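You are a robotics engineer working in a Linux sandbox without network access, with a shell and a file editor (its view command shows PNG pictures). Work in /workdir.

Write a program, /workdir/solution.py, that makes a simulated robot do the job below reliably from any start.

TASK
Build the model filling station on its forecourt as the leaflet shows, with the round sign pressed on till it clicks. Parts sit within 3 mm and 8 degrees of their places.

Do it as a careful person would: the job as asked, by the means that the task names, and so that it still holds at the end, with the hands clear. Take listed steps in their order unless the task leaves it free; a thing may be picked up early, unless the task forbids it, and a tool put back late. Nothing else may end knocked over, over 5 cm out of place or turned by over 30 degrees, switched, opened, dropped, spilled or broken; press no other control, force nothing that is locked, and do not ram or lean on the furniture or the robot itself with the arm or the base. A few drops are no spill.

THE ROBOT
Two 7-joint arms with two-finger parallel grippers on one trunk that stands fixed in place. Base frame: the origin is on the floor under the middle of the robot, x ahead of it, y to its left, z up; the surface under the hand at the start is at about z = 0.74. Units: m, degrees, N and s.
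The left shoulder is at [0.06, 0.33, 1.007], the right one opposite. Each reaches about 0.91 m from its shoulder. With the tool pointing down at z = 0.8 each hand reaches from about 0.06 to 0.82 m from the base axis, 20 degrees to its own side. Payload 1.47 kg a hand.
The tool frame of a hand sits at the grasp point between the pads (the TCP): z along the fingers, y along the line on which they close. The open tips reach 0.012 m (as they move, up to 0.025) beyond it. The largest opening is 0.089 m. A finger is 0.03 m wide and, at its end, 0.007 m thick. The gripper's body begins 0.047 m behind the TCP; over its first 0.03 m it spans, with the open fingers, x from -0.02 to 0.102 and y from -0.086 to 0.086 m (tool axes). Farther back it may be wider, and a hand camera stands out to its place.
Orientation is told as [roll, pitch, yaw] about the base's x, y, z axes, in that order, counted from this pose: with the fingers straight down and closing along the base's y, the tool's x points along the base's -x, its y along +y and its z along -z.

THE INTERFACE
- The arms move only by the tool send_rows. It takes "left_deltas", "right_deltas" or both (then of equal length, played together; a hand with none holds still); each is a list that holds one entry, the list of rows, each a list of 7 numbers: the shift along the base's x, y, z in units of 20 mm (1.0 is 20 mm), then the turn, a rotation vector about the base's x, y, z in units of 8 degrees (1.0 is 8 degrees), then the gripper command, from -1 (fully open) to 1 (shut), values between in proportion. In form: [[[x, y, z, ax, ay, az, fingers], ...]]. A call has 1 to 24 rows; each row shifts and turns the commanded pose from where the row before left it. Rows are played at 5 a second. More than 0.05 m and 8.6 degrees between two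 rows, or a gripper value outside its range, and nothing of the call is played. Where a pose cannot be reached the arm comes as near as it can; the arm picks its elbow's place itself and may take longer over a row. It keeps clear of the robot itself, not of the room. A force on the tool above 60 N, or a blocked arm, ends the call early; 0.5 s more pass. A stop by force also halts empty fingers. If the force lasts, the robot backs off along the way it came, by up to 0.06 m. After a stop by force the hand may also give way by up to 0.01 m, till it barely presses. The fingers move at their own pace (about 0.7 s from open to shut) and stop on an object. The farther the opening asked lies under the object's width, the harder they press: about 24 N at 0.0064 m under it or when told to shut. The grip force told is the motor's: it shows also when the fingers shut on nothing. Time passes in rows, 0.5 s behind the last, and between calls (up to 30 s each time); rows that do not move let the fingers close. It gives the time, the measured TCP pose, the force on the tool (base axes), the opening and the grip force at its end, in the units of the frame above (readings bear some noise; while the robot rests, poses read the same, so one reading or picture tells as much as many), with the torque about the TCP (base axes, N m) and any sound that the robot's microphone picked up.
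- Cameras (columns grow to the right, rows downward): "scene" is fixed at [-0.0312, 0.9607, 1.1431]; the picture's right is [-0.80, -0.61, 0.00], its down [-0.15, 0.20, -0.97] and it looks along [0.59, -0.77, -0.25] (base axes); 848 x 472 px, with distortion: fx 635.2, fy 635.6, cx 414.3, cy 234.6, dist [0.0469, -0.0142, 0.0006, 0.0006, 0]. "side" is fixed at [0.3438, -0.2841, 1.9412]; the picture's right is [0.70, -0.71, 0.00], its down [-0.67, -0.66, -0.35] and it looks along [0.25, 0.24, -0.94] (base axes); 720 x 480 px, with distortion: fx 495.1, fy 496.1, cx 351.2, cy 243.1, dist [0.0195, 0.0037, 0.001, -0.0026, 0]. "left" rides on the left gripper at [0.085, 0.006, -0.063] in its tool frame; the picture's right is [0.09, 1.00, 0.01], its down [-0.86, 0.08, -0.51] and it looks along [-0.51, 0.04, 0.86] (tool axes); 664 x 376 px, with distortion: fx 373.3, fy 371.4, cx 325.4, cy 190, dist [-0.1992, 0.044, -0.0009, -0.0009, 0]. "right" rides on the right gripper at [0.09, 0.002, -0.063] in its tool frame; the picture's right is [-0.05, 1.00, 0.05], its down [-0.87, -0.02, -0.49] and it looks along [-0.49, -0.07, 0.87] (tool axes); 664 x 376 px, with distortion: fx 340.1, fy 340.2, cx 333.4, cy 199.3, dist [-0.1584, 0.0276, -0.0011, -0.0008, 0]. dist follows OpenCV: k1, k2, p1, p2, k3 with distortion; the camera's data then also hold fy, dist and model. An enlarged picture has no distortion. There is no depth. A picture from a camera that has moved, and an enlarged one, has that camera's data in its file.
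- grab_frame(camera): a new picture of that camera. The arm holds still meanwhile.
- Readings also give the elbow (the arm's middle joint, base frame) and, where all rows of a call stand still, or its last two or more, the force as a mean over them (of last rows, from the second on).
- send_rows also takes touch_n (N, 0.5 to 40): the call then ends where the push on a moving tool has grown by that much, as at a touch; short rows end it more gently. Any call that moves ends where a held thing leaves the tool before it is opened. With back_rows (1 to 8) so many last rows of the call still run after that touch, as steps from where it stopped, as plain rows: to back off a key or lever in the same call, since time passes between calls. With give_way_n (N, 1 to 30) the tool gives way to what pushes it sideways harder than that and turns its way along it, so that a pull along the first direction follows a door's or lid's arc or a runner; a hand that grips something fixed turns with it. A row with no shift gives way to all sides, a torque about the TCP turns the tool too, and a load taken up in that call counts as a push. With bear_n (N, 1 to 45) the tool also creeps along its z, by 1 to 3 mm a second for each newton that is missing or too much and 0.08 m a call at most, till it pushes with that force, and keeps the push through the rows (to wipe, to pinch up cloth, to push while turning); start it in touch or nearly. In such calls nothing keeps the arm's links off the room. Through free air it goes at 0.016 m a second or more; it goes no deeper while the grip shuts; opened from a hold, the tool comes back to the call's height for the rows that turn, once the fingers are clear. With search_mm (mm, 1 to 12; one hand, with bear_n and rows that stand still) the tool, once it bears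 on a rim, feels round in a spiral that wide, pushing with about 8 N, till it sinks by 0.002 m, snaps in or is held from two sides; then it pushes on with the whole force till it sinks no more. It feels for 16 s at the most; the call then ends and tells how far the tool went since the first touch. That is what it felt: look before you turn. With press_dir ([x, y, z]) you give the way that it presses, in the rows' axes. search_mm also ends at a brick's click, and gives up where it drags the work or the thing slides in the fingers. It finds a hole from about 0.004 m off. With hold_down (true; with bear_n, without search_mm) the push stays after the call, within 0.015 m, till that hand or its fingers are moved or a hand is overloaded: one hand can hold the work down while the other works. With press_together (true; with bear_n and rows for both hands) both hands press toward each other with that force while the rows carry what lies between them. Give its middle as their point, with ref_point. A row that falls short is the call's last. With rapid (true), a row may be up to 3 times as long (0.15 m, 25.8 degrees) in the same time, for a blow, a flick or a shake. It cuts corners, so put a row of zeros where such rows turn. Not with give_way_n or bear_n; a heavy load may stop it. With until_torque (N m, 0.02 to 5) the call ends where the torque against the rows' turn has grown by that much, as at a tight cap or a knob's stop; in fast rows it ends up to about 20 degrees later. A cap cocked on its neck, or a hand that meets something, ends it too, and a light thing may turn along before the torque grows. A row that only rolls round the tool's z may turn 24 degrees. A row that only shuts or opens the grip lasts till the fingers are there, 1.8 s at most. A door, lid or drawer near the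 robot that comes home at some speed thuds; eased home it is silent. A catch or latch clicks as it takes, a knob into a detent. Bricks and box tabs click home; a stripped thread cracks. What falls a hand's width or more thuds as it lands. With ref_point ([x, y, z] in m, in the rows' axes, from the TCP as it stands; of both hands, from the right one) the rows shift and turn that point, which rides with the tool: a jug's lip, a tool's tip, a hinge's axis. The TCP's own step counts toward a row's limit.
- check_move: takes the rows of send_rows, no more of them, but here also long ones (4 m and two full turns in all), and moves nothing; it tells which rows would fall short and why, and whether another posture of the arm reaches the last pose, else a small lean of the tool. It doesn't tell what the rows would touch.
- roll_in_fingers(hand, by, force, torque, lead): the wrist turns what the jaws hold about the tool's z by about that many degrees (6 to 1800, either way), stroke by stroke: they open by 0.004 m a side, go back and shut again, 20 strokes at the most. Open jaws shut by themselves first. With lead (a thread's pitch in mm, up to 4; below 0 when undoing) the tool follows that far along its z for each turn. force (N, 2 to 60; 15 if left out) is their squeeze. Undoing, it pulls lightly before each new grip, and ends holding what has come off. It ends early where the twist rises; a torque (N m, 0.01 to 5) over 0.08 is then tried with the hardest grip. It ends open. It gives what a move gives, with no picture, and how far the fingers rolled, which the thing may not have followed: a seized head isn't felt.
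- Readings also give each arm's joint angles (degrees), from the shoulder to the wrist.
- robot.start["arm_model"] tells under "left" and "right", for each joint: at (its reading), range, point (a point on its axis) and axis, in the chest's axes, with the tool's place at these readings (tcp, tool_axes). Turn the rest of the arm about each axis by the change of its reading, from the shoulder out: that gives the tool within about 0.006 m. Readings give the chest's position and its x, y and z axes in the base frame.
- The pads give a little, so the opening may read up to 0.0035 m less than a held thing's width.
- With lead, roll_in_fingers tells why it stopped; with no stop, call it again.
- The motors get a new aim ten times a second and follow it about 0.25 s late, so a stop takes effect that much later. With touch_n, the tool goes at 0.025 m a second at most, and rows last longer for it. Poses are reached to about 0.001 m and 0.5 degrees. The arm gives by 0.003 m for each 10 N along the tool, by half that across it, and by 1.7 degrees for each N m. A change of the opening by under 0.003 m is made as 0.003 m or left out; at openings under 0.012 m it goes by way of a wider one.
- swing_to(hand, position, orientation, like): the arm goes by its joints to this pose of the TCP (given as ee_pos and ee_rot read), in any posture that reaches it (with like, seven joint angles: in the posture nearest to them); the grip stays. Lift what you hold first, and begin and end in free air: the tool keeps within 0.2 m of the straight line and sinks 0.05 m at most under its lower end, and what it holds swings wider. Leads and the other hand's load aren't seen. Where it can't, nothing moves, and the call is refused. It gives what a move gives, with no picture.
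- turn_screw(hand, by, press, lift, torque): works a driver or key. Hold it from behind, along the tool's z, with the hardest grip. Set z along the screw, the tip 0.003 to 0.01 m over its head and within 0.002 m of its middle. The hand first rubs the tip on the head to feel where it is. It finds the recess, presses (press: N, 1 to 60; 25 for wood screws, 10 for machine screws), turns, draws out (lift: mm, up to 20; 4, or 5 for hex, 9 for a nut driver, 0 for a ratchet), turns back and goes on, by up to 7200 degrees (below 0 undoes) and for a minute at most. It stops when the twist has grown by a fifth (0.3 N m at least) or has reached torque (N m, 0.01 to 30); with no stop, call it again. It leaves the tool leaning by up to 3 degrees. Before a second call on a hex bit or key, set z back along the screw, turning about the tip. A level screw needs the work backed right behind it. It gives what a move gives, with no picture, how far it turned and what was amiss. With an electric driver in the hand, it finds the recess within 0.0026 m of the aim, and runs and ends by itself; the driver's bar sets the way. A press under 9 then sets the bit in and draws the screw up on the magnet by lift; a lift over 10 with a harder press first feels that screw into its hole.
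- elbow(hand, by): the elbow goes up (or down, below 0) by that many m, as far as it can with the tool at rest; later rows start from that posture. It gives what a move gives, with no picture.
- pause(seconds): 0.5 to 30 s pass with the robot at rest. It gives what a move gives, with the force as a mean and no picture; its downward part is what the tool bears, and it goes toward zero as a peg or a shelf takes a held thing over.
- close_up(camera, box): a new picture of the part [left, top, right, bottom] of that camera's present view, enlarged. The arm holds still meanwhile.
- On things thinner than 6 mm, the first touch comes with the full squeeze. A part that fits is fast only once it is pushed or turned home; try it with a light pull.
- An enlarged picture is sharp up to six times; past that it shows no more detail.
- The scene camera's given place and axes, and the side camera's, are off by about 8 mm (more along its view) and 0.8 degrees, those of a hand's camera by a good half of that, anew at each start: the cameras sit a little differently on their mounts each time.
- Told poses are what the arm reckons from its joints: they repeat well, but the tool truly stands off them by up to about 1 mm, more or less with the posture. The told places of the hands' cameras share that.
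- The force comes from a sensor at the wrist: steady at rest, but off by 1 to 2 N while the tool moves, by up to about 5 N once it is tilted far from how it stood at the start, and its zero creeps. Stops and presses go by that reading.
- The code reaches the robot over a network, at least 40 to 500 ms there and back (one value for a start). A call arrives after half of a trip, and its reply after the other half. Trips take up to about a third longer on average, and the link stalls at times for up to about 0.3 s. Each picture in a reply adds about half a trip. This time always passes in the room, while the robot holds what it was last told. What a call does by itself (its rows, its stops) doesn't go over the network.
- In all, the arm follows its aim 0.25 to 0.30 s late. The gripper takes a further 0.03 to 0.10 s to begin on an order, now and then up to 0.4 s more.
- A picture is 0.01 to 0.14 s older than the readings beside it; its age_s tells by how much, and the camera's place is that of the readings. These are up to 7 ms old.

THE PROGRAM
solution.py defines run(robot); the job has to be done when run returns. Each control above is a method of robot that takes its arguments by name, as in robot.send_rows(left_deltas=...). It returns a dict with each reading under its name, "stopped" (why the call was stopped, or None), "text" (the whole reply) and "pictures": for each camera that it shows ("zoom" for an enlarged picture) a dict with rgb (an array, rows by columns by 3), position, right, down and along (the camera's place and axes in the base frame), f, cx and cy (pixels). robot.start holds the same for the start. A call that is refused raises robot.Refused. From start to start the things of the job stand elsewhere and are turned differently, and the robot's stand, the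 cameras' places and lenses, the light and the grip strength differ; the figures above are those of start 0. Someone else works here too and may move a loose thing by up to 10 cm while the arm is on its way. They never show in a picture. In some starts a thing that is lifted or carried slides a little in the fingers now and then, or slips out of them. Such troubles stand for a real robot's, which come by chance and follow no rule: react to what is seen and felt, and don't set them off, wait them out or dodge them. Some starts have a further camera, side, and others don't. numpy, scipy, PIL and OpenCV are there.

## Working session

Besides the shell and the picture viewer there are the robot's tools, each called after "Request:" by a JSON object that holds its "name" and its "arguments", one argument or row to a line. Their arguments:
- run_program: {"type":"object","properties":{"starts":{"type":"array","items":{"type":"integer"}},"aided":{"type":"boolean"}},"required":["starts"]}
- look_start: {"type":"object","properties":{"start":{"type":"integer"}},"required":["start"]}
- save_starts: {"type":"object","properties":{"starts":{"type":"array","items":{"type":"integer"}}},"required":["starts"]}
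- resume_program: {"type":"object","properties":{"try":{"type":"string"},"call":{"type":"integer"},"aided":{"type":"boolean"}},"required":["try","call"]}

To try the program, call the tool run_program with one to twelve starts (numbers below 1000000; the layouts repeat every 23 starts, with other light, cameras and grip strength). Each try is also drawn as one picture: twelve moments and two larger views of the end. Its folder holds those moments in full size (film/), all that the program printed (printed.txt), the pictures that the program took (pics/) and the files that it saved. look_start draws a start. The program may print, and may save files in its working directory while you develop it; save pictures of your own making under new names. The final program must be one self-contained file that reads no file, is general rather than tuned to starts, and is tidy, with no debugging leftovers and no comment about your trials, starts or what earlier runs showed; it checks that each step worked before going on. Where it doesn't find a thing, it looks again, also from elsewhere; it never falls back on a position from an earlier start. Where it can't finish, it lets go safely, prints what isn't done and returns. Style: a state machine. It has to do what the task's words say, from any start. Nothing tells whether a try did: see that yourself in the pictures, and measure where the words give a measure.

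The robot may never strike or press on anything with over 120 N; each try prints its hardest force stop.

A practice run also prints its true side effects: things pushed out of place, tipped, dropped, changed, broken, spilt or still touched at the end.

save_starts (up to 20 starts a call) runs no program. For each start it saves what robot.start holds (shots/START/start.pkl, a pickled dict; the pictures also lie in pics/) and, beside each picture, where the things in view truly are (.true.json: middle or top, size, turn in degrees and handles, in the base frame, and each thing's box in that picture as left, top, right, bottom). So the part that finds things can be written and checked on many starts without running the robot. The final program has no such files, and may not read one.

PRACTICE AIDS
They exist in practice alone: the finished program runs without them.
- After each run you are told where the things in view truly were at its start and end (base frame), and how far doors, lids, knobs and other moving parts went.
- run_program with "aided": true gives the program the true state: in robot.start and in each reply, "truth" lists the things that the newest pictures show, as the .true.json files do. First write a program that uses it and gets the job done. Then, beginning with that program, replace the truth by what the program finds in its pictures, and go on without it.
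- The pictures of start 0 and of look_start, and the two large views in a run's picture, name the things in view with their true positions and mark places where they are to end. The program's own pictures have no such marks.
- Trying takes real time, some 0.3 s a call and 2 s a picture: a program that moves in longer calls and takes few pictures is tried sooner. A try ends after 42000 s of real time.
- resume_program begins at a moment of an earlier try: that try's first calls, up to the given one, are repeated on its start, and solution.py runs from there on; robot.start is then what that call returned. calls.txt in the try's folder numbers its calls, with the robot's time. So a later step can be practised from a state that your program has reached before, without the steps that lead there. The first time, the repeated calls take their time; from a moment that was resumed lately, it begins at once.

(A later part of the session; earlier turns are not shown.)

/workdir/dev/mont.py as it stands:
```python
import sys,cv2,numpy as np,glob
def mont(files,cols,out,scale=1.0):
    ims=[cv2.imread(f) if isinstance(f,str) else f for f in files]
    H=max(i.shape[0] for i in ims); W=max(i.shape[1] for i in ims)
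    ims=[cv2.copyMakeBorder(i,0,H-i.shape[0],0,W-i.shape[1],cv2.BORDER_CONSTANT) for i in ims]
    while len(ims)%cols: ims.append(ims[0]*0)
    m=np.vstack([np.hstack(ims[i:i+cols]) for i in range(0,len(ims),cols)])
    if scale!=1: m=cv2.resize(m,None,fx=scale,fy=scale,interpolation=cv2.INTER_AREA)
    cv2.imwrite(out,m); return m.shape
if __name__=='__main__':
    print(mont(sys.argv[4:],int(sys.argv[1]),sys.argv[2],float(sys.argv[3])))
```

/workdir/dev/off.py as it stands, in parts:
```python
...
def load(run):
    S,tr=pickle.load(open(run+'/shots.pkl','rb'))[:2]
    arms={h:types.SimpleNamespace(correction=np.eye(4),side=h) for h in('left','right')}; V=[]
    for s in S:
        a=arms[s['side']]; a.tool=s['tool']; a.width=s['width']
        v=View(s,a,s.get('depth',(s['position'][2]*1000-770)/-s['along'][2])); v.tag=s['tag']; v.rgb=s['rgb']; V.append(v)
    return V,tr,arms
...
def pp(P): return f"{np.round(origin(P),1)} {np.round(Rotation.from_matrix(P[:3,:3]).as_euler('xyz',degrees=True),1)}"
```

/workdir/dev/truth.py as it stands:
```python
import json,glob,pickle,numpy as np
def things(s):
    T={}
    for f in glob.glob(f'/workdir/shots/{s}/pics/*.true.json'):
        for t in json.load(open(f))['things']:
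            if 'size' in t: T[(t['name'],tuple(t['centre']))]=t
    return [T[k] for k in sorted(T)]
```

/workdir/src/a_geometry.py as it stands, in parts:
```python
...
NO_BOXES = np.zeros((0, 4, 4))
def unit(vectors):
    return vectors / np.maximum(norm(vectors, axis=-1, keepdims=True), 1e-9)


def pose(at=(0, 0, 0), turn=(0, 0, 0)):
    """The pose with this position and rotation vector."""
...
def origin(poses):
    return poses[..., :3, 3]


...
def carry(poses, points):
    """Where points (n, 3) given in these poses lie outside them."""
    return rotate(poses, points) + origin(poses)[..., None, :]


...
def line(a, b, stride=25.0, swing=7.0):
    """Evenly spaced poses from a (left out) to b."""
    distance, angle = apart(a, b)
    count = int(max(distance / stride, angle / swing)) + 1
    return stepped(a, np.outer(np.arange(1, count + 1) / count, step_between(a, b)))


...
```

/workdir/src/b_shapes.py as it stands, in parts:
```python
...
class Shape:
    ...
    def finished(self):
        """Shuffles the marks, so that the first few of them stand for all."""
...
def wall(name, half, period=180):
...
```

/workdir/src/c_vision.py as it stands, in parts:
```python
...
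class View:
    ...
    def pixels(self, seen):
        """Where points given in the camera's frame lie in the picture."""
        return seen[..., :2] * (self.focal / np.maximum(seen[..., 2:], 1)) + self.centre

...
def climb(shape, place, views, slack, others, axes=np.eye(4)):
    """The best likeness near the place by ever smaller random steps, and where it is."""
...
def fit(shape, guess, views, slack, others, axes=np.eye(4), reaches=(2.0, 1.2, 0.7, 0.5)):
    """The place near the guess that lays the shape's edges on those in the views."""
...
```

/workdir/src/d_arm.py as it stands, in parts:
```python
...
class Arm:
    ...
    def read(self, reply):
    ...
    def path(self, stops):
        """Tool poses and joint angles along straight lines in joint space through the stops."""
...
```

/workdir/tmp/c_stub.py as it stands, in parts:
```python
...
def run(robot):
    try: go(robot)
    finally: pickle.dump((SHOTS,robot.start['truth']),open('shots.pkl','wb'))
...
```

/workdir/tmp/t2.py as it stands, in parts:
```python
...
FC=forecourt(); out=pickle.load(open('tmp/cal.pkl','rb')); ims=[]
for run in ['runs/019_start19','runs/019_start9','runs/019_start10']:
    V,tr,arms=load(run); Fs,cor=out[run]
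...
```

```bash
cd /workdir && cat src/c_vision.py
```

```text
# ---------------------------------------------------------------------------- vision

RANDOM = np.random.default_rng(0)


def camera_pose(picture):
    return frame(picture["position"], [picture["right"], picture["down"], picture["along"]])


def features(rgb):
    """For each pixel: how well it fits each colour, then the doubled direction of its edge."""
    def within(value, low, high, soft):
        return np.clip(np.minimum(value - low, high - value) / soft + 0.5, 0, 1)

    hue, saturation, brightness = cv2.split(cv2.cvtColor(rgb / 255, cv2.COLOR_RGB2HSV))
    layers = [within((hue - middle + 180) % 360 - 180, -spread, spread, 10)
              * within(saturation, *saturations, 0.16) * within(brightness, *brightnesses, 0.12)
              for middle, spread, saturations, brightnesses in COLOURS.values()]
    smooth = np.sqrt(cv2.GaussianBlur(rgb, (0, 0), 0.7) + 10)
    across, down = (cv2.Sobel(smooth, -1, *order, scale=1 / 8) for order in ((1, 0), (0, 1)))
    strength = (across ** 2 + down ** 2).sum(-1) + 0.08
    for doubled in (down ** 2 - across ** 2, -2 * across * down):
        layers.append(cv2.GaussianBlur(doubled.sum(-1) / strength, (0, 0), 1.5))
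    return cv2.GaussianBlur(np.stack(layers, axis=-1), (0, 0), 0.6)


class View:
    """A picture from a hand's camera of things at about this depth."""

    def __init__(self, picture, arm, depth):
        self.arm, self.told = arm, camera_pose(picture)
        self.focal, self.centre = picture["f"], np.array([picture["cx"], picture["cy"]])
        rgb = picture["rgb"].astype(np.float32)
        self.size = np.array(rgb.shape[1::-1])
        self.image = cv2.GaussianBlur(rgb, (0, 0), 0.8)
        self.hand = arm.tool @ finger_boxes(arm.width)
        self.shrink = min(1.0, depth / self.focal / 0.6)
        self.features = features(cv2.resize(rgb, None, fx=self.shrink, fy=self.shrink,
                                            interpolation=cv2.INTER_AREA))
        self.free = np.zeros(self.features.shape[:2], np.uint8)
        self.free[1:-1, 1:-1] = 1
        for piece in carry(inv(self.camera) @ self.hand, CUBE):
            if piece[:, 2].min() > 15:
                cv2.fillConvexPoly(self.free, cv2.convexHull(np.int32(self.pixels(piece) * self.shrink)), 0)

    @property
    def camera(self):
        return self.told @ self.arm.correction

    def pixels(self, seen):
        """Where points given in the camera's frame lie in the picture."""
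        return seen[..., :2] * (self.focal / np.maximum(seen[..., 2:], 1)) + self.centre

    def cells(self, seen):
        """Row and column of the features at these points; outside the picture, of its rim."""
        cell = ((self.pixels(seen) + 0.5) * self.shrink).astype(np.int32)
        return cell[..., 1].clip(0, self.free.shape[0] - 1), cell[..., 0].clip(0, self.free.shape[1] - 1)

    def facing(self, poses, marks):
        """The marks' points in the camera's frame, and which of them face it."""
        relative = (inv(self.camera) @ poses).astype(np.float32)
        seen = carry(relative, marks[:, 0].astype(np.float32))
        eye = -(origin(relative)[..., None, :] @ relative[..., :3, :3])[..., 0, :]
        heights = [eye @ marks[:, k].T - (marks[:, 0] * marks[:, k]).sum(1) for k in (1, len(marks[0]) // 2)]
        return relative, seen, np.maximum(*heights) > 0.15 * seen[..., 2]

    def unhidden(self, shape, place, marks, others):
        blockers = np.concatenate([place @ shape.solids @ np.diag([0.97, 0.97, 0.97, 1]), others, self.hand])
        return ~hidden(origin(self.camera), carry(place, marks[:, 0] + 0.3 * marks[:, 1]), blockers)


def colour_share(views, points, colours):
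    """For each point, the mean fit of the views to one of the colours, and how many views show it."""
    fit, count = 0, 0
    for view in views:
        cell = view.cells(carry(inv(view.camera), points))
        fit = fit + view.free[cell] * view.features[cell][:, colours].max(1)
        count = count + view.free[cell]
    return fit / np.maximum(count, 1), count


def likeness(shape, poses, views, count=None, others=None):
    """How well the shape in each pose fits the views in colour and edges, from 0 to about 1.

    With other boxes given, the poses lie near the first, and what is hidden there is left out.
    """
    spots, edges = shape.spots[:count], shape.edges[:count]
    colour, colour_weight, edge, edge_weight = np.zeros((4, len(poses)))
    for view in views:
        _, seen, shown = view.facing(poses, spots)
        cell = view.cells(seen)
        shown = shown * view.free[cell] * shape.weights[:count]
        if others is not None:
            shown *= view.unhidden(shape, poses[0], spots, others)
        colour += (shown * view.features[(*cell, shape.channels[:count])]).sum(1)
        colour_weight += shown.sum(1)

        relative, seen, shown = view.facing(poses, edges)
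        cell = view.cells(seen)
        shown = shown * view.free[cell]
        if others is not None:
            shown *= view.unhidden(shape, poses[0], edges, others)
        along = rotate(relative, edges[:, 3].astype(np.float32))
        a, b = (along[..., k] * seen[..., 2] - seen[..., k] * along[..., 2] for k in (0, 1))
        agreement = view.features[(*cell, -2)] * (a * a - b * b) + view.features[(*cell, -1)] * 2 * a * b
        edge += (shown * agreement / (a * a + b * b + 100)).sum(1)
        edge_weight += shown.sum(1)
    colour /= colour_weight + 0.02 * shape.weights[:count].sum()
    return colour ** 2 * (0.25 + 1.25 * edge / (edge_weight + 0.03 * len(edges)))


def varied(shape, place, steps, axes):
    """The place shifted, and turned about the shape's middle, by steps in the given axes."""
    pivot = pose(carry(place, shape.middle)[0] - origin(axes)) @ axes
    return pivot @ pose(steps[..., :3], steps[..., 3:]) @ inv(pivot) @ place


def climb(shape, place, views, slack, others, axes=np.eye(4)):
    """The best likeness near the place by ever smaller random steps, and where it is."""
    for scale in (1, 0.7, 0.5, 0.35, 0.25, 0.17, 0.12):
        steps = RANDOM.normal(size=(160, 6)) * np.multiply(slack, scale) * RANDOM.integers(0, 3, (160, 6)) / 2
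        steps[0] = 0
        trials = varied(shape, place, steps, axes)
        scores = likeness(shape, trials, views, 150, others)
        place = trials[scores.argmax()]
    return scores.max(), place


def match_edges(shape, place, view, reach, others):
    """Points of the shape's edges, each with the plane through the camera and the edge seen near it."""
    relative, seen, shown = view.facing(place, shape.edges)
    pixels = view.pixels(seen)
    shown &= ((pixels > 5) & (pixels < view.size - 5)).all(1) & view.unhidden(shape, place, shape.edges, others)
    if not shown.any():
        return np.zeros((2, 0, 3))
    edges, seen, pixels = shape.edges[shown], seen[shown], pixels[shown]
    along = unit(view.pixels(seen + rotate(relative, edges[:, 3])) - pixels)
    across = along[:, ::-1] * [-1, 1]
    span = np.maximum(2.0, reach * view.focal / seen[:, 2:])
    offsets = np.arange(-np.ceil(span.max()) - 1.5, np.ceil(span.max()) + 2, 0.5)
    profiles = np.mean([
        cv2.remap(view.image, np.float32((pixels + slide * along)[:, None] + offsets[:, None] * across[:, None]),
                  None, cv2.INTER_LINEAR, borderMode=cv2.BORDER_REPLICATE) for slide in (-2, 0, 2)], axis=0)
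    slope = norm(profiles[:, 2:] - profiles[:, :-2], axis=2)
    before, here, after, offsets = slope[:, :-2], slope[:, 1:-1], slope[:, 2:], offsets[2:-2]
    peaks = (here >= after) & (here > before) & (here > 4) & (np.abs(offsets) < span)
    best = np.arange(len(edges)), (peaks * np.sqrt(here) * np.exp(-(offsets / span) ** 2)).argmax(1)
    offset = offsets[best[1]] + (before - after)[best] / np.minimum(4 * (before + after - 2 * here)[best], -1e-6)
    planes = np.c_[across, (((view.centre - pixels) * across).sum(1) - offset) / view.focal]
    return np.array([edges[:, 0], unit(planes)])[:, peaks[best]]


def misfits(place, cameras, matches):
    return np.concatenate([(carry(inv(camera) @ place, points) * planes).sum(1)
                           for camera, (points, planes) in zip(cameras, matches)])


def least_errors(errors, slack, tolerance):
    """Robust least squares for unknowns that should stay within their slack of zero."""
    unknowns, stiffness = np.zeros(len(slack)), 1 / np.square(slack)
    for _ in range(4):
        error = errors(unknowns)
        slopes = np.array([errors(unknowns + nudge) - error for nudge in 1e-3 * np.eye(len(slack))]) / 1e-3
        weighted = slopes * 1000 / (len(error) + 30) / (1 + (error / tolerance) ** 2)
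        unknowns -= np.linalg.solve(weighted @ slopes.T + np.diag(stiffness), weighted @ error + stiffness * unknowns)
    return unknowns


def fit(shape, guess, views, slack, others, axes=np.eye(4), reaches=(2.0, 1.2, 0.7, 0.5)):
    """The place near the guess that lays the shape's edges on those in the views."""
    place, cameras = guess, [view.camera for view in views]
    for reach in reaches:
        matches = [match_edges(shape, place, view, reach, others) for view in views]
        step = least_errors(lambda step: misfits(varied(shape, guess, step, axes), cameras, matches),
                            slack, 0.35 * reach)
        place = varied(shape, guess, step, axes)
    return place


def search(shape, views, ground, ups, pitch=3.0, most=6):
    """Likely places (best first) of the shape, resting with one of these sides up on the ground points."""
    trials = []
    for up in ups:
        rest = shape.resting(up)
        points = carry(rest, shape.spots[:, 0])
        top = np.argmax(points[:, 2] - 0.3 * norm(points[:, :2], axis=1) + 50 * rotate(rest, shape.spots[:, 1])[:, 2])
        share, count = colour_share(views, ground + points[top, 2] * Z, [shape.channels[top]])
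        likely = np.nonzero((share > 0.4) & (count >= min(2, len(views))))[0]
        likely = likely[np.argsort(-share[likely] * count[likely] ** 0.25)[:5000]]
        period = 360 / len(shape.twins) if abs(up[2]) == 1 else 360
        reach = norm(carry(rest, shape.corners)[:, :2], axis=1).max()
        turns = spin(Z, np.arange(0, period, min(15, 75 * pitch / reach))) @ pose(-points[top] * [1, 1, 0]) @ rest
        trials.append((pose(ground[likely])[:, None] @ turns).reshape(-1, 4, 4))
    trials = np.concatenate(trials)
    for count, keep in ((12, 20000), (40, 2000), (150, 500)):
        scores = np.concatenate([likeness(shape, batch, views, count) for batch in np.array_split(trials, 12)])
        trials = trials[np.argsort(-scores)[:keep]]
    places = []
    while len(trials) and len(places) < most:
        places.append(trials[0])
        distance = norm(carry(trials, shape.middle) - carry(trials[0], shape.middle), axis=-1)[:, 0]
        angle = apart(trials[:, None], trials[0] @ shape.twins)[1].min(1)
        trials = trials[(distance > 3 * pitch) | (angle > 40)]
    return places
```

```bash
cd /workdir && cat src/d_arm.py; cat tmp/c_stub.py; cat dev/off.py; cat tmp/t1.py
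```

```text
# ---------------------------------------------------------------------------- the arms

DOWN = spin(Y, 180)
WIDE_OPEN = 89.0


def fingertip(width):
    """How far the fingertips reach beyond the TCP at this opening."""
    return np.sqrt(55.0 ** 2 - (width / 2 - 9) ** 2) - 30


def finger_boxes(width):
    """Pad, backing, pivot and outer links of both fingers, in the tool frame."""
    pieces = [(15, (0, 7), (-40, 0)), (8, (7, 14), (-40, -9)), (14, (0, 18), (-55, -40)),
              (8, (16, 34), (-70, -49)), (7, (30, 54 - width / 8), (-86, -60))]
    return np.array([box(x, side * (width / 2 + np.array(out)), fingertip(width) + np.array(back))
                     for side in (-1, 1) for x, out, back in pieces])


class Arm:
    """One arm with its gripper and camera: its kinematics, its readings and its calls."""

    def __init__(self, robot, side):
        self.robot, self.side = robot, side
        start = robot.start
        model = start["arm_model"][side]
        chest = frame(start["chest position"], start["chest axes"])
        self.pivots = carry(chest, 1000 * np.array(model["point"]))
        self.axes = unit(rotate(chest, np.array(model["axis"])))
        self.model_joints = np.array(model["at"])
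        self.model_tool = chest @ frame(model["tcp"], model["tool_axes"])
        self.limits = np.array(model["range"]) + [7, -7]
        self.limits[3, 0], self.limits[5, 0] = 32, 15  # short of a straight elbow or wrist
        self.shoulder = self.pivots[0]
        self.home = pose([330, 1.3 * self.shoulder[1], 1150]) @ spin(X, 180)
        self.command = -1.0
        self.read(start)
        self.optics = start["pictures"][side]
        self.told_mount = inv(self.tool) @ camera_pose(self.optics)
        self.correction = np.eye(4)
        self.shell = np.array([
            box(24, 52, (-80, -46)), box(33, 50, (-125, -80)), box(38, 38, (-160, -125)),
            box(46, 46, (-285, -160)), box((-57, -33), 17, (-119, -80)),
            self.told_mount @ box(16, 16, (-32, 0)),
            pose([58, 0, -105], -35 * Y) @ box(30, 9, 6)])
        forearm = unit(self.pivots[4] - self.pivots[3]) @ self.axes[4] * self.axes[4]
        self.links = [(2, self.link(self.pivots[1], self.pivots[2], 68)),
                      (3, self.link(self.pivots[3], self.pivots[4] - 250 * unit(forearm), 75)),
                      (4, self.link(self.pivots[4] - 250 * unit(forearm), self.pivots[4], 58))]

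    @staticmethod
    def link(a, b, radius):
        along = unit(b - a)
        return (pose((a + b) / 2, unit(np.cross(Z, along)) * np.degrees(np.arccos(along[2])))
                @ box(radius, radius, norm(b - a) / 2 + 0.8 * radius))

    @property
    def mount(self):
        return self.told_mount @ self.correction

    def read(self, reply):
        attitude = Rotation.from_euler("xyz", reply[self.side + "_ee_rot"], degrees=True)
        self.tool = pose(1000 * np.array(reply[self.side + "_ee_pos"]),
                         attitude.as_rotvec(degrees=True)) @ DOWN
        self.joints = np.array(reply[self.side + "_joint angles"])
        self.force = np.array(reply[self.side + "_force"])
        self.width = 1000 * reply[self.side + "_grip_width"]
        self.stopped, self.text = reply["stopped"], reply["text"]

    def chain(self, joints):
        """How far each link (n, 7, 4, 4) has moved from where the model has it."""
        turns = pose(self.pivots, (joints - self.model_joints)[..., None] * self.axes) @ pose(-self.pivots)
        return np.stack(list(itertools.accumulate(np.swapaxes(turns, 0, 1), np.matmul)), axis=1)

    def forward(self, joints):
        return self.chain(joints)[:, -1] @ self.model_tool

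    def solve(self, tools):
        """Joint angles with the elbow up for tool poses (n, 4, 4), and whether they reach them."""
        wrist = origin(tools) - 250 * tools[:, :3, 2] - self.shoulder
        joints = np.tile([0.0, 15, 0, 85, 0, 70, 0], (len(tools), 1))
        joints[:, 0] = np.degrees(np.arctan2(wrist[:, 1], wrist[:, 0])) * np.sign(self.axes[0, 2])
        weight = np.array([1, 1, 1, 5, 5, 5.0])
        miss = np.full(len(tools), np.inf)
        for _ in range(25):
            busy = np.nonzero(miss > 0.3)[0]
            if not len(busy):
                break
            links = self.chain(joints[busy])
            reached = links[:, -1] @ self.model_tool
            error = step_between(reached, tools[busy]) * weight
            miss[busy] = norm(error, axis=1)
            axes = rotate(links, self.axes[:, None])[:, :, 0]
            levers = origin(reached)[:, None] - carry(links, self.pivots[:, None])[:, :, 0]
            slopes = np.concatenate([np.radians(np.cross(axes, levers)), axes], axis=2) * weight
            slopes[:, 2] = 0
            normal = np.swapaxes(slopes, 1, 2) @ slopes + 0.02 * np.eye(6)
            change = (slopes @ np.linalg.solve(normal, error[..., None]))[..., 0]
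            moved = joints[busy] + np.clip(change, [-25] * 6 + [-180], [25] * 6 + [180])
            joints[busy, :6] = np.clip(moved[:, :6], *self.limits[:6].T)
            joints[busy, 6] = (moved[:, 6] + 180) % 360 - 180
        return joints, (miss < 1) & (np.abs(joints[:, 6]) < self.limits[6, 1])

    def hand(self, width):
        return np.concatenate([finger_boxes(width), self.shell])

    def body(self, tools, joints, riding):
        """Boxes (n, k, 4, 4) of the arm's links and of what rides on the tool."""
        links = self.chain(joints)
        arm = np.stack([links[:, index] @ piece for index, piece in self.links], axis=1)
        return np.concatenate([tools[:, None] @ riding, arm], axis=1)

    def boxes(self):
        return self.body(self.tool[None], self.joints[None], self.hand(self.width))[0]

    def follow(self, tools, **options):
        """Sends the tool through the poses; tells whether it went without a stop."""
        tools = np.concatenate([self.tool[None], tools])
        steps = step_between(tools[:-1], tools[1:]) / [20, 20, 20, 8, 8, 8]
        rows = np.c_[steps, np.full(len(steps), self.command)]
        for batch in np.array_split(rows, -(-len(rows) // 24)):
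            self.read(self.robot.send_rows(**{self.side + "_deltas": [batch.tolist()]}, **options))
            if self.stopped:
                return False
        return True

    def move(self, tool, stride=25.0, swing=7.0, **options):
        return self.follow(line(self.tool, tool, stride, swing), **options)

    def settle(self, tool, within=0.5):
        """Works off what friction in the joints leaves between the tool and the pose."""
        for _ in range(3):
            distance, angle = apart(self.tool, tool)
            if distance > within or angle > within:
                self.move(tool)

    def grip(self, width):
        self.command = float(np.clip(1 - 2 * width / WIDE_OPEN, -1, 1))
        self.follow(self.tool[None])

    def unfold(self):
        """Goes up and home, into the elbow-up posture that all plans assume."""
        self.move(pose(Z * max(0, origin(self.home)[2] - origin(self.tool)[2])) @ self.tool)
        goal = self.solve(self.home[None])[0][0]
        for _ in range(8):
            left = np.abs(goal - self.joints)
            if left.max() < 12:
                return
            joints = self.joints + (goal - self.joints) * min(1, 60 / left[:6].max())
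            tool = self.forward(joints[None])[0]
            attitude = Rotation.from_matrix((tool @ DOWN)[:3, :3]).as_euler("xyz", degrees=True)
            try:
                self.read(self.robot.swing_to(hand=self.side, position=(origin(tool) / 1000).tolist(),
                                              orientation=attitude.tolist(), like=joints.tolist()))
            except self.robot.Refused:
                self.move(self.tool @ spin(Z, -np.clip(self.joints[6], -60, 60)))

    def path(self, stops):
        """Tool poses and joint angles along straight lines in joint space through the stops."""
        joints = []
        for a, b in zip(stops, stops[1:]):
            fine = np.linspace(a, b, 9)
            tools = self.forward(fine)
            distance, angle = apart(tools[:-1], tools[1:])
            count = int(8 * max(distance.max() / 28, angle.max() / 7)) + 1
            joints.append(np.linspace(a, b, count + 1)[1:])
        joints = np.concatenate(joints)
        return self.forward(joints), joints

    def route(self, goal, riding, obstacles):
        """Tool poses that lead to the goal clear of the obstacles, or None."""
        ends = np.array([self.tool, goal])
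        away = Z - 0.5 * unit((origin(ends) - self.shoulder) * [1, 1, 0])
        lifts = np.array([0, 50, 110, 200])
        joints, fine = self.solve((pose(lifts[:, None, None] * away) @ ends).reshape(-1, 4, 4))
        joints, fine = joints.reshape(-1, 2, 7), fine.reshape(-1, 2)
        joints[0, 0], fine[0, 0] = self.joints, True
        if not fine[0, 1]:
            return None
        needed = min(14, *0.7 * clearance(self.body(ends, joints[0], riding), obstacles))
        pairs = sorted(itertools.product(range(len(lifts)), repeat=2), key=sum)
        for between in ([], list(self.solve(self.home[None])[0])):
            for up, down in pairs:
                if fine[:up + 1, 0].all() and fine[:down + 1, 1].all():
                    tools, angles = self.path([*joints[:up + 1, 0], *between, *joints[down::-1, 1]])
                    if clearance(self.body(tools, angles, riding), obstacles).min() >= needed:
                        return np.concatenate([tools[:-1], line(tools[max(len(tools) - 2, 0)], goal)])
        return None

    def picture(self, points, enlarged=True):
        """A view without distortion of these points, enlarged to them or as wide as it goes."""
        height, width = self.optics["rgb"].shape[:2]
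        low, high = np.zeros(2), np.array([width, height], float)
        seen = carry(inv(self.tool @ self.told_mount), points)
        if enlarged:
            rays = np.clip(seen / np.maximum(seen[:, 2:], 10), [-1.3, -0.9, 1], [1.3, 0.9, 1])
            lens = np.array([[self.optics["f"], 0, self.optics["cx"]],
                             [0, self.optics.get("fy", self.optics["f"]), self.optics["cy"]], Z])
            pixels = cv2.projectPoints(rays, 0 * Z, 0 * Z, lens, self.optics.get("dist"))[0][:, 0]
            half = np.clip(np.ptp(pixels, axis=0) / 2, 30, high / 2)
            middle = np.clip((pixels.min(0) + pixels.max(0)) / 2, half, high - half)
            low, high = middle - half, middle + half
        reply = self.robot.close_up(camera=self.side, box=[int(edge) for edge in (*low, *high)])
        return View(reply["pictures"]["zoom"], self, norm(seen.mean(0)))
def camera_pose(picture):
    return frame(picture["position"], [picture["right"], picture["down"], picture["along"]])
SHOTS=[]
class View:
    def __init__(s,p,arm):
        SHOTS.append(dict(p,side=arm.side,tool=arm.tool,width=arm.width,joints=arm.joints,mount=arm.told_mount,tag=TAG[0]))
TAG=['']
import pickle,time
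def aims(target,distances):
    tips=[(0,0)]+[(t,a) for t in(15,30,42,54) for a in range(0,360,30)]
    d=np.array([spin(Z,a)@spin(Y,t) for t,a in tips])
    return (pose(target)@d[:,None,None]@pose(np.outer(distances,Z))[:,None]@spin(Z,np.arange(0,360,45))@DOWN).reshape(-1,4,4)
def looks(arm,other,target,points,distances,count,obst,wide=False):
    obst=np.concatenate([obst,other.boxes()])
    cams=aims(target,distances); tools=cams@inv(arm.mount); t0=time.process_time()
    q,ok=arm.solve(tools); t1=time.process_time(); cams,tools,q=cams[ok],tools[ok],q[ok]
    riding=arm.hand(arm.width); ok=clearance(arm.body(tools,q,riding),obst)>15; cams,tools,q=cams[ok],tools[ok],q[ok]
    t2=time.process_time(); chosen=[]
    for i in range(count):
        al=cams[:,:3,2]; spread=np.degrees(np.arccos(np.clip(al@np.array(chosen or [-Z]).T,-1,1))).min(1)
        cost=-np.minimum(spread,50 if chosen else 35)+.05*np.abs(q-arm.joints).max(1)+.05*norm(origin(cams)-target,axis=1)
        for k in np.argsort(cost)[:10]:
            r=arm.route(tools[k],riding,obst)
            if r is not None: break
        ok=arm.follow(r); chosen.append(al[k])
        dev=lambda:round(norm(carry(arm.chain(arm.joints[None])[0,3],arm.pivots[3:4])-carry(arm.chain(q[k][None])[0,3],arm.pivots[3:4])))
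        if dev()>50:
            d0=dev(); t=arm.tool; arm.read(arm.robot.elbow(hand=arm.side,by=.3)); print('elbow',d0,dev(),np.round(apart(t,arm.tool),1),arm.stopped)
        if 0: print(TAG[0],arm.side,len(r),ok,np.round(apart(arm.tool,tools[k]),1),np.round(arm.joints-q[k]),np.round(al[k],2),round(norm(carry(arm.chain(arm.joints[None])[0,3],arm.pivots[3:4])-carry(arm.chain(q[k][None])[0,3],arm.pivots[3:4]))))
        arm.picture(points)
        if wide: TAG[0]='wide'; arm.picture(); TAG[0]='sur'
def run(robot):
    try: go(robot)
    finally: pickle.dump((SHOTS,robot.start['truth']),open('shots.pkl','wb'))
def go(robot):
    arms=[Arm(robot,s) for s in('left','right')]
    ceiling=box(2000,2000,(0,1030))[None]@np.eye(4); ceiling=box((200,2000),2000,(0,1015))[None]
    for a in arms: a.move(pose(Z*max(0,1150-a.tool[2,3]))@a.tool)
    for a in arms: a.unfold(); assert abs(a.joints[2])<15
    tr={}
    for a,o in(arms,arms[::-1]):
        TAG[0]='over'; cam=pose([560,.35*a.shoulder[1],1250])@spin(Z,-90)@spin(X,180+15); cams=pose([620,.4*a.shoulder[1],1270])@spin(Z,-90)@spin(X,180)
        r=a.route(cams@inv(a.mount),a.hand(89),np.concatenate([ceiling,o.boxes()])); a.follow(r); a.picture()
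        for t in robot.grab_frame(camera=a.side)['truth']:
            if 'size' in t: tr[(t['name'],tuple(t['centre']))]=t
        a.follow(a.route(a.home,a.hand(89),np.concatenate([ceiling,o.boxes()])))
    robot.start['truth']=list(tr.values())
    nm={t['name']:t for t in tr.values()}
    if 'plaster forecourt' in nm: f=nm['plaster forecourt']; F=pose(np.array(f['centre'])*1000+[0,0,6],Z*f['yaw'])
    else: f=nm['model filling station leaflet']; F=pose(np.array(f['centre'])*1000,Z*f['yaw'])@pose([-366,-285,-109])
    ceiling=np.array([F@box(600,(-330,330),(-24,110)),F@pose([366,188,-24],-27*X)@box(212,(-3,8),(0,300))])
    for a,o in(arms,arms[::-1]):
        sg=np.sign(F[1,0]*a.shoulder[1])
        TAG[0]='cal'; looks(a,o,origin(F),corners((F@box(150,95,1))[None]),[240,300,360],4,ceiling)
        TAG[0]='sur'; b=F@box((sg*190,sg*340),(-20,180),(-16,70)); looks(a,o,origin(b),corners(b[None]),[230,290,350],4,ceiling,True)
        a.follow(a.route(a.home,a.hand(89),np.concatenate([ceiling,o.boxes()])))
"""offline helpers"""
import sys,glob,pickle,time,types; sys.path.insert(0,'/workdir/dev')
exec(''.join(open(f).read() for f in sorted(glob.glob('/workdir/src/*.py'))))
from truth import things
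from mont import mont
np.set_printoptions(suppress=True,linewidth=200)
def load(run):
    S,tr=pickle.load(open(run+'/shots.pkl','rb'))[:2]
    arms={h:types.SimpleNamespace(correction=np.eye(4),side=h) for h in('left','right')}; V=[]
    for s in S:
        a=arms[s['side']]; a.tool=s['tool']; a.width=s['width']
        v=View(s,a,s.get('depth',(s['position'][2]*1000-770)/-s['along'][2])); v.tag=s['tag']; v.rgb=s['rgb']; V.append(v)
    return V,tr,arms
def draw(v,items,others=NO_BOXES,k=1):
    im=cv2.resize(v.rgb[...,::-1],None,fx=k,fy=k).copy()
    for sh,P in items:
        _,seen,shown=v.facing(P,sh.edges); shown&=v.unhidden(sh,P,sh.edges,others)
        for u in v.pixels(seen[shown]):
            if abs(u).max()<1e4: cv2.circle(im,(int(((u[0]+.5)*k-.5)*16),int(((u[1]+.5)*k-.5)*16)),12,(0,255,0),-1,cv2.LINE_AA,4)
    return im
def pp(P): return f"{np.round(origin(P),1)} {np.round(Rotation.from_matrix(P[:3,:3]).as_euler('xyz',degrees=True),1)}"
exec(open('/workdir/dev/off.py').read())
FC=forecourt(); out={}
def grid(x,y,z,p): return np.stack(np.meshgrid(np.arange(*x,p),np.arange(*y,p),[z]),-1).reshape(-1,3).astype(float)
for run in sorted(glob.glob('runs/019_*')):
    V,tr,arms=load(run); t0=time.time(); Fs={}
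    for h,a in arms.items():
        ov=[v for v in V if v.tag=='over' and v.arm is a]
        c=search(FC,ov,grid((300,1000),(-500,500),748,8),[Z],8,3)
        r=sorted([climb(FC,p,ov,[8,8,12,1,1,3],NO_BOXES) for p in c],key=lambda x:-x[0])
        F=fit(FC,r[0][1],ov,[20,20,20,2,2,5],NO_BOXES,reaches=(5,3,2,1))
        cal=[v for v in V if v.tag=='cal' and v.arm is a]; M=[]
        for v in cal:
            s,P=climb(FC,F,[v],[6,6,6,1,1,1.5],NO_BOXES); P=fit(FC,P,[v],[20,20,20,3,3,3],NO_BOXES,reaches=(3,2,1,.6)); M.append(match_edges(FC,P,v,.6,NO_BOXES))
        F=pose(origin(F),Z*np.degrees(np.arctan2(F[1,0],F[0,0])))
        for tol in(2,.5,.2,.15):
            x=least_errors(lambda x:misfits(stepped(F,x[:6]),[v.camera@pose(x[6:9],x[9:]) for v in cal],M),[20,20,20,.03,.03,5,10,10,10,2,2,2],tol)
            F=stepped(F,x[:6]); a.correction=a.correction@pose(x[6:9],x[9:])
            if tol<1: M=[match_edges(FC,F,v,.6,NO_BOXES) for v in cal]
        e=misfits(F,[v.camera for v in cal],M); Fs[h]=F
        print(run[5:],h,np.round([x[0] for x in r],2),pp(F),pp(a.correction),len(e),np.median(abs(e)).round(3),np.round([likeness(FC,F[None],[v],None,NO_BOXES)[0] for v in cal],2))
    print(round(time.time()-t0,1)); out[run]=(Fs,{h:a.correction for h,a in arms.items()})
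pickle.dump(out,open('tmp/cal.pkl','wb'))
```

```bash
cd /workdir && cat dev/show.py dev/mont.py dev/truth.py; cat tmp/t3.py; ls runs; ls runs/019_start0; python3 -c "
import pickle
S,tr=pickle.load(open('runs/019_start0/shots.pkl','rb'))
print([(i,s['side'][0],s['tag']) for i,s in enumerate(S)])
for t in tr: print(t)
"
```

```text
"""show.py run cols scale indices|tags -> tmp/m.png"""
import sys,pickle,glob; sys.path.insert(0,'/workdir/dev')
from mont import mont
import cv2
d=glob.glob(f'/workdir/runs/{int(sys.argv[1]):03d}_*')[0]
S=pickle.load(open(d+'/shots.pkl','rb'))
if isinstance(S,tuple): S=S[0]
if len(sys.argv)==2: print(' '.join(f"{i}:{s['tag']}" for i,s in enumerate(S))); sys.exit()
sel=[]
for a in sys.argv[4:]:
    sel+=[int(a)] if a.lstrip('-').isdigit() else [i for i,s in enumerate(S) if a in s['tag']]
ims=[]
for i in sel:
    im=S[i]['rgb'][...,::-1].copy(); cv2.putText(im,str(i),(5,22),0,.8,(0,255,255),2); ims.append(im)
print(mont(ims,int(sys.argv[2]),'/workdir/tmp/m.png',float(sys.argv[3])))
import sys,cv2,numpy as np,glob
def mont(files,cols,out,scale=1.0):
    ims=[cv2.imread(f) if isinstance(f,str) else f for f in files]
    H=max(i.shape[0] for i in ims); W=max(i.shape[1] for i in ims)
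    ims=[cv2.copyMakeBorder(i,0,H-i.shape[0],0,W-i.shape[1],cv2.BORDER_CONSTANT) for i in ims]
    while len(ims)%cols: ims.append(ims[0]*0)
    m=np.vstack([np.hstack(ims[i:i+cols]) for i in range(0,len(ims),cols)])
    if scale!=1: m=cv2.resize(m,None,fx=scale,fy=scale,interpolation=cv2.INTER_AREA)
    cv2.imwrite(out,m); return m.shape
if __name__=='__main__':
    print(mont(sys.argv[4:],int(sys.argv[1]),sys.argv[2],float(sys.argv[3])))
import json,glob,pickle,numpy as np
def things(s):
    T={}
    for f in glob.glob(f'/workdir/shots/{s}/pics/*.true.json'):
        for t in json.load(open(f))['things']:
            if 'size' in t: T[(t['name'],tuple(t['centre']))]=t
    return [T[k] for k in sorted(T)]
exec(open('/workdir/dev/off.py').read())
FC=forecourt(); out=pickle.load(open('tmp/cal.pkl','rb')); new={}
for run in sorted(out):
  V,tr,arms=load(run)
  for g,tags in((1,('cal',)),(1,('cal','wide','over')),(1.6,('cal','wide','over')),(2.2,('cal','wide','over'))):
    Fs,cor=out[run]; Fs=dict(Fs); res=[]
    for v in V: v.image=cv2.GaussianBlur((v.rgb.astype('f4')/255)**g*255,(0,0),.8)
    for h,a in arms.items():
        a.correction=cor[h]; F=Fs[h]; cal=[v for v in V if v.arm is a and v.tag in tags]
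        for reach in(3,2,1,.6):
            M=[match_edges(FC,F,v,reach,NO_BOXES) for v in cal]
            x=least_errors(lambda x:misfits(stepped(F,x[:6]),[v.camera@pose(x[6:9],x[9:]) for v in cal],M),[20,20,20,.03,.03,5,10,10,10,2,2,2],reach/3)
            F=stepped(F,x[:6]); a.correction=a.correction@pose(x[6:9],x[9:])
        Fs[h]=F; res.append(np.median(abs(misfits(F,[v.camera for v in cal],M))))
    print(run[9:],g,len(tags),np.round(step_between(Fs['left'],Fs['right']),2),np.round(res,3),pp(Fs['left']))
    if g==1.6: new[run]=(Fs,{h:a.correction for h,a in arms.items()})
pickle.dump(new,open('tmp/cal2.pkl','wb'))
003_start5
004_start0
005_start0
007_start0
008_start0
009_start0
010_start0
011_start0
012_start0
013_start0
014_start0
015_start0
016_start4
017_start4
018_start4
019_start0
019_start10
019_start13
019_start19
019_start2
019_start9
calls.txt
film
film.png
pics
printed.txt
shots.pkl
solution.py
[(0, 'l', 'over'), (1, 'r', 'over'), (2, 'l', 'cal'), (3, 'l', 'cal'), (4, 'l', 'cal'), (5, 'l', 'cal'), (6, 'l', 'sur'), (7, 'l', 'wide'), (8, 'l', 'sur'), (9, 'l', 'wide'), (10, 'l', 'sur'), (11, 'l', 'wide'), (12, 'l', 'sur'), (13, 'l', 'wide'), (14, 'r', 'cal'), (15, 'r', 'cal'), (16, 'r', 'cal'), (17, 'r', 'cal'), (18, 'r', 'sur'), (19, 'r', 'wide'), (20, 'r', 'sur'), (21, 'r', 'wide'), (22, 'r', 'sur'), (23, 'r', 'wide'), (24, 'r', 'sur'), (25, 'r', 'wide')]
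{'name': 'shop front', 'centre': [0.762, 0.267, 0.786], 'size': [0.11, 0.008, 0.076], 'yaw': 94.0, 'tilt': 0, 'foot_top_z': [0.748, 0.824]}
{'name': 'long shop wall', 'centre': [0.657, 0.26, 0.786], 'size': [0.11, 0.008, 0.076], 'yaw': -86.0, 'tilt': 0, 'foot_top_z': [0.748, 0.824]}
{'name': 'short shop wall', 'centre': [0.706, 0.304, 0.786], 'size': [0.01, 0.035, 0.076], 'yaw': -176.0, 'tilt': 0, 'foot_top_z': [0.748, 0.824]}
{'name': 'short shop wall', 'centre': [0.726, 0.23, 0.786], 'size': [0.01, 0.035, 0.076], 'yaw': -177.0, 'tilt': 0, 'foot_top_z': [0.748, 0.824]}
{'name': 'shop roof', 'centre': [0.545, 0.312, 0.757], 'size': [0.118, 0.057, 0.019], 'yaw': 87.0, 'tilt': 0, 'foot_top_z': [0.748, 0.767]}
{'name': 'red fuel pump', 'centre': [0.668, -0.205, 0.777], 'size': [0.02, 0.014, 0.059], 'yaw': 118.0, 'tilt': 0, 'foot_top_z': [0.748, 0.806]}
{'name': 'green fuel pump', 'centre': [0.674, -0.259, 0.777], 'size': [0.02, 0.014, 0.059], 'yaw': -28.0, 'tilt': 0, 'foot_top_z': [0.748, 0.806]}
{'name': 'canopy column', 'centre': [0.786, -0.204, 0.798], 'size': [0.012, 0.012, 0.101], 'yaw': 90.0, 'tilt': 0, 'foot_top_z': [0.748, 0.849]}
{'name': 'canopy column', 'centre': [0.781, -0.237, 0.798], 'size': [0.012, 0.012, 0.101], 'yaw': 16.0, 'tilt': 0, 'foot_top_z': [0.748, 0.849]}
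{'name': 'station canopy', 'centre': [0.605, -0.296, 0.754], 'size': [0.156, 0.054, 0.012], 'yaw': 138.0, 'tilt': 0, 'foot_top_z': [0.748, 0.76]}
{'name': 'sign pole', 'centre': [0.81, -0.296, 0.798], 'size': [0.012, 0.008, 0.1], 'yaw': 96.0, 'tilt': 0, 'foot_top_z': [0.748, 0.848]}
{'name': 'model taxi', 'centre': [0.406, 0.304, 0.756], 'size': [0.113, 0.042, 0.033], 'yaw': -155.0, 'tilt': 0, 'foot_top_z': [0.74, 0.773]}
{'name': 'round sign', 'centre': [0.622, -0.224, 0.754], 'size': [0.044, 0.014, 0.053], 'yaw': -103.0, 'tilt': 93, 'foot_top_z': [0.746, 0.762]}
{'name': 'plaster forecourt', 'centre': [0.626, -0.005, 0.758], 'size': [0.3, 0.19, 0.02], 'yaw': -86.0, 'tilt': 0, 'foot_top_z': [0.748, 0.768]}
```

View /workdir/start0/pics/000_side.png

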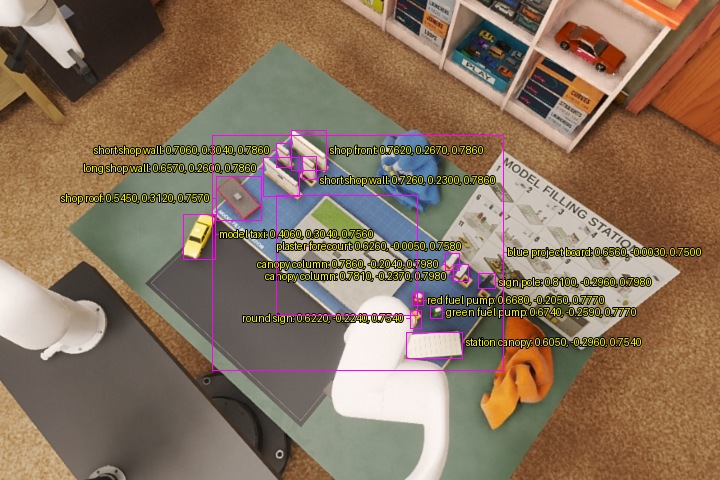

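```bash
cd /workdir && cat > dev/show.py <<'E'
"""show.py run[_startS] cols scale indices|tags -> tmp/m.png"""
import sys,pickle,glob; sys.path.insert(0,'/workdir/dev')
from mont import mont
import cv2
r=sys.argv[1].split(':')
d=glob.glob(f'/workdir/runs/{int(r[0]):03d}_'+('start'+r[1] if len(r)>1 else '*'))[0]
S=pickle.load(open(d+'/shots.pkl','rb'))
if isinstance(S,tuple): S=S[0]
if len(sys.argv)==2: print(' '.join(f"{i}:{s['tag']}" for i,s in enumerate(S))); sys.exit()
sel=[]
for a in sys.argv[4:]:
    sel+=[int(a)] if a.lstrip('-').isdigit() else [i for i,s in enumerate(S) if a in s['tag']]
ims=[]
for i in sel:
    im=S[i]['rgb'][...,::-1].copy(); cv2.putText(im,str(i),(5,22),0,.8,(0,255,255),2); ims.append(im)
print(mont(ims,int(sys.argv[2]),'/workdir/tmp/m.png',float(sys.argv[3])))
E
python3 dev/show.py 19:13 3 0.9 0 1 6 8 10 12 18 20 22 24 7 19
```

```text
(1357, 1793, 3)
```

View /workdir/tmp/m.png

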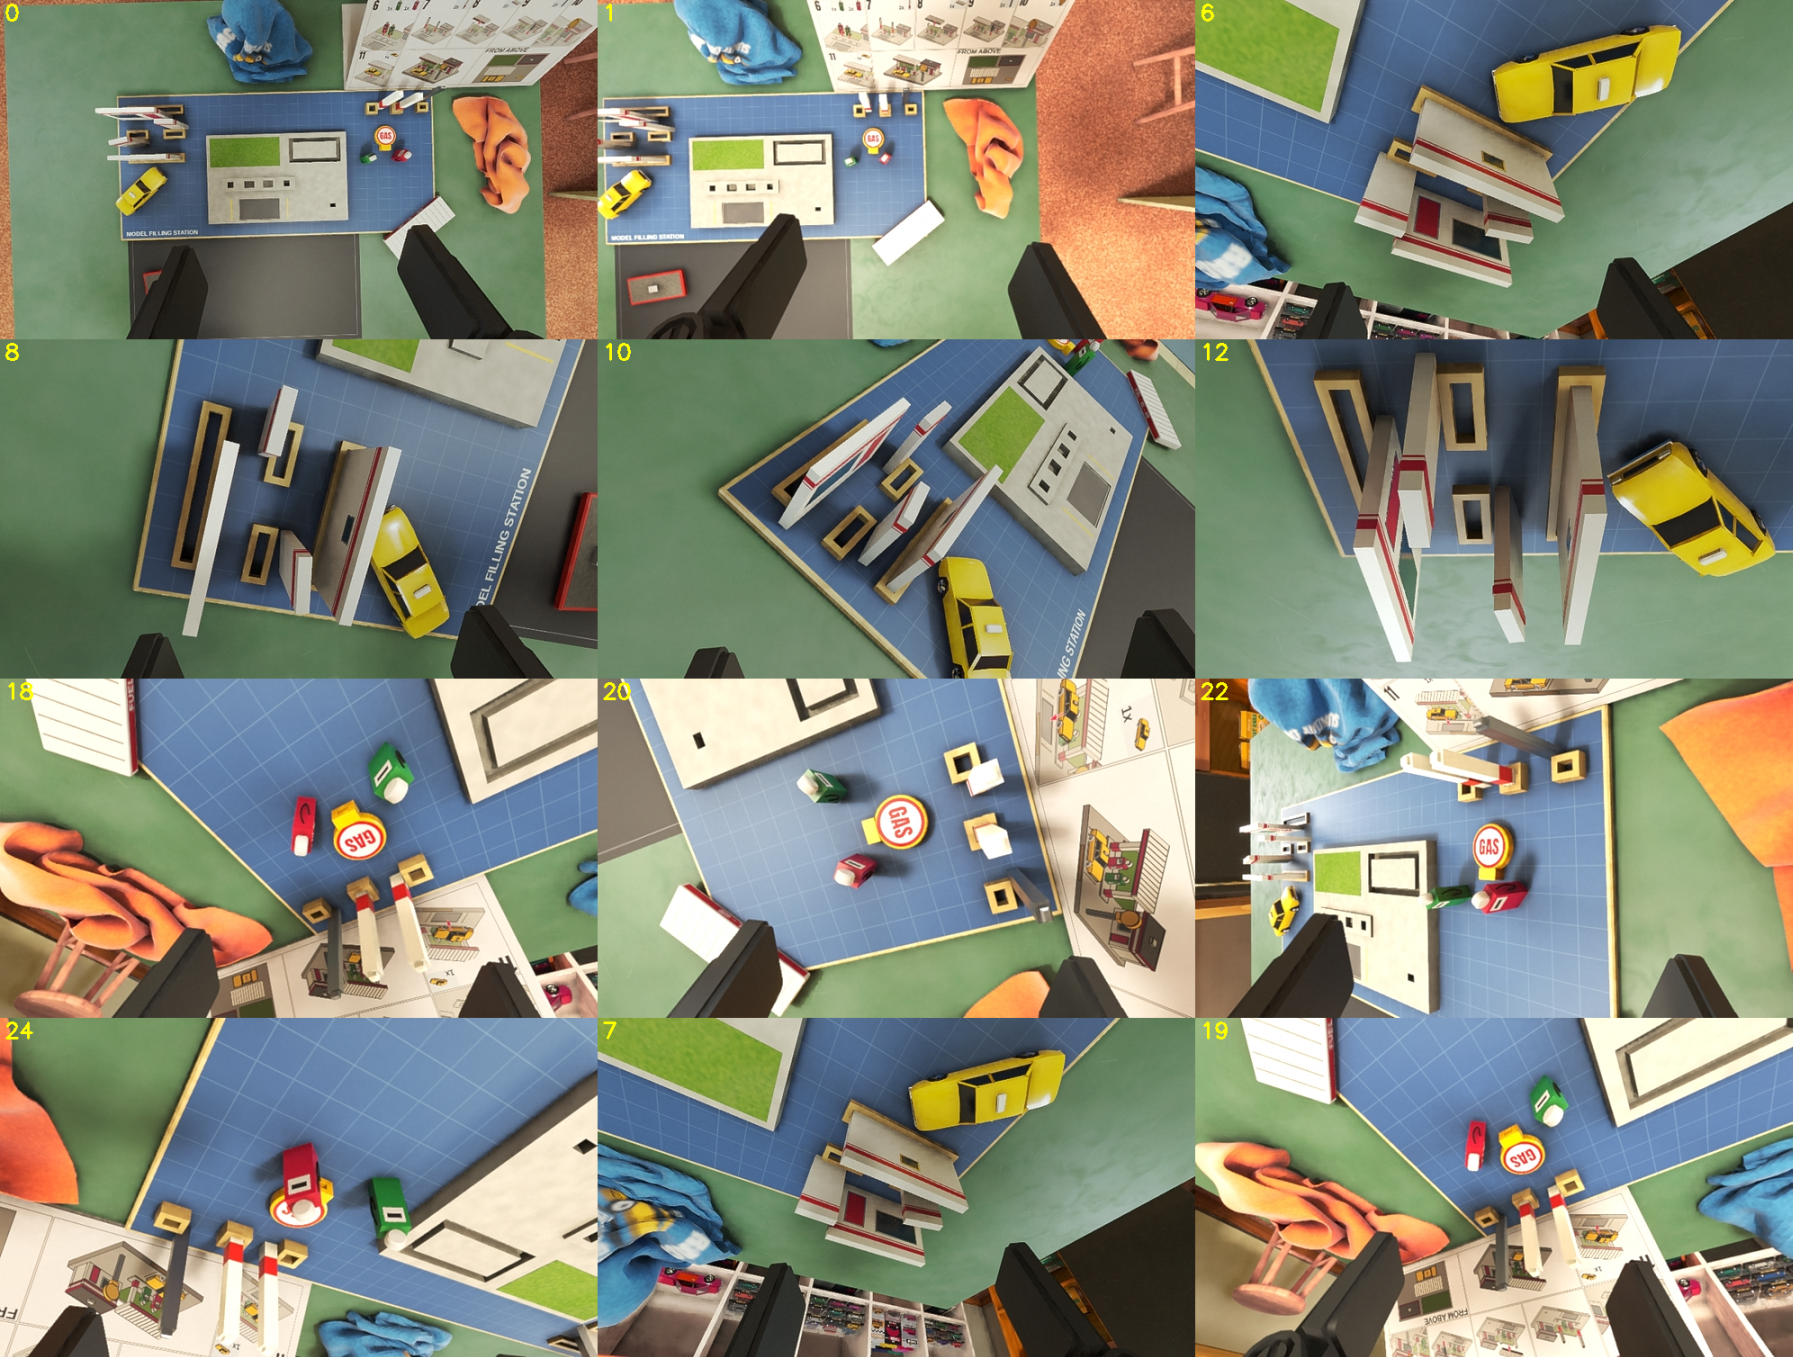

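```bash
cd /workdir && python3 - <<'E'
import re
s=open('src/c_vision.py').read()
s=s.replace("self.image = cv2.GaussianBlur(rgb, (0, 0), 0.8)","self.image = cv2.GaussianBlur(255 * (rgb / 255) ** 1.6, (0, 0), 0.8)")
s=s.replace("(here > 4)","(here > 2.5)")
open('src/c_vision.py','w').write(s)
E
cat > tmp/t4.py <<'E'
exec(open('/workdir/dev/off.py').read())
cal=pickle.load(open('tmp/cal2.pkl','rb')); W=wall('w',55).finished(); ims=[]
for run in ['runs/019_start13','runs/019_start0','runs/019_start2','runs/019_start10']:
    V,tr,arms=load(run)
    for h,a in arms.items(): a.correction=cal[run][1][h]
    t=[t for t in tr if t['name']=='shop front'][0]
    P=pose(np.array(t['centre'])*1000-38*Z,Z*t['yaw'])
    vs=[v for v in V if v.tag=='sur' and norm(origin(v.camera)-origin(P))<420]
    s,P=climb(W,P,vs,[1,1,1,.3,.3,1],NO_BOXES); P=fit(W,P,vs,[3,3,3,1,1,3],NO_BOXES); print(run,t['yaw'],s,pp(P))
    for side in(-1,1):
      v=max(vs,key=lambda v:side*unit(carry(inv(P),origin(v.camera)[None])[0])[1])
      x,z=np.meshgrid(np.arange(-60,60,.25),np.arange(80,-4,-.25)); pts=np.stack([x,4*side+0*x,z],-1)
      u=v.pixels(carry(inv(v.camera)@P,pts.reshape(-1,3))).reshape(*x.shape,2).astype('f4')
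      im=cv2.remap(v.rgb[...,::-1].copy(),u,None,cv2.INTER_CUBIC); im=np.clip(im*1.4,0,255).astype('u1')
      for k in range(-60,60,10): cv2.line(im,(4*(k+60),0),(4*(k+60),8),(0,255,0)); cv2.putText(im,str(k),(4*(k+60)-8,20),0,.35,(0,255,0))
      for k in range(0,80,10): cv2.line(im,(0,4*(80-k)),(8,4*(80-k)),(0,255,0)); cv2.putText(im,str(k),(9,4*(80-k)+4),0,.35,(0,255,0))
      ims.append(im)
mont(ims,4,'tmp/m.png')
E
python3 tmp/t4.py
```

```text
runs/019_start13 -88.0 0.6694493147936605 [724.6 443.8 738.6] [  0.    0.2 -88.4]
runs/019_start0 94.0 0.6985813487463197 [762.3 267.3 747.8] [-0.5  0.1 94. ]
runs/019_start2 82.0 0.7639606906421136 [841.9 240.8 751.2] [ 0.   0.1 82. ]
runs/019_start10 92.0 0.8392659205141381 [657.2 255.9 756.2] [-0.1  0.1 91.5]
```

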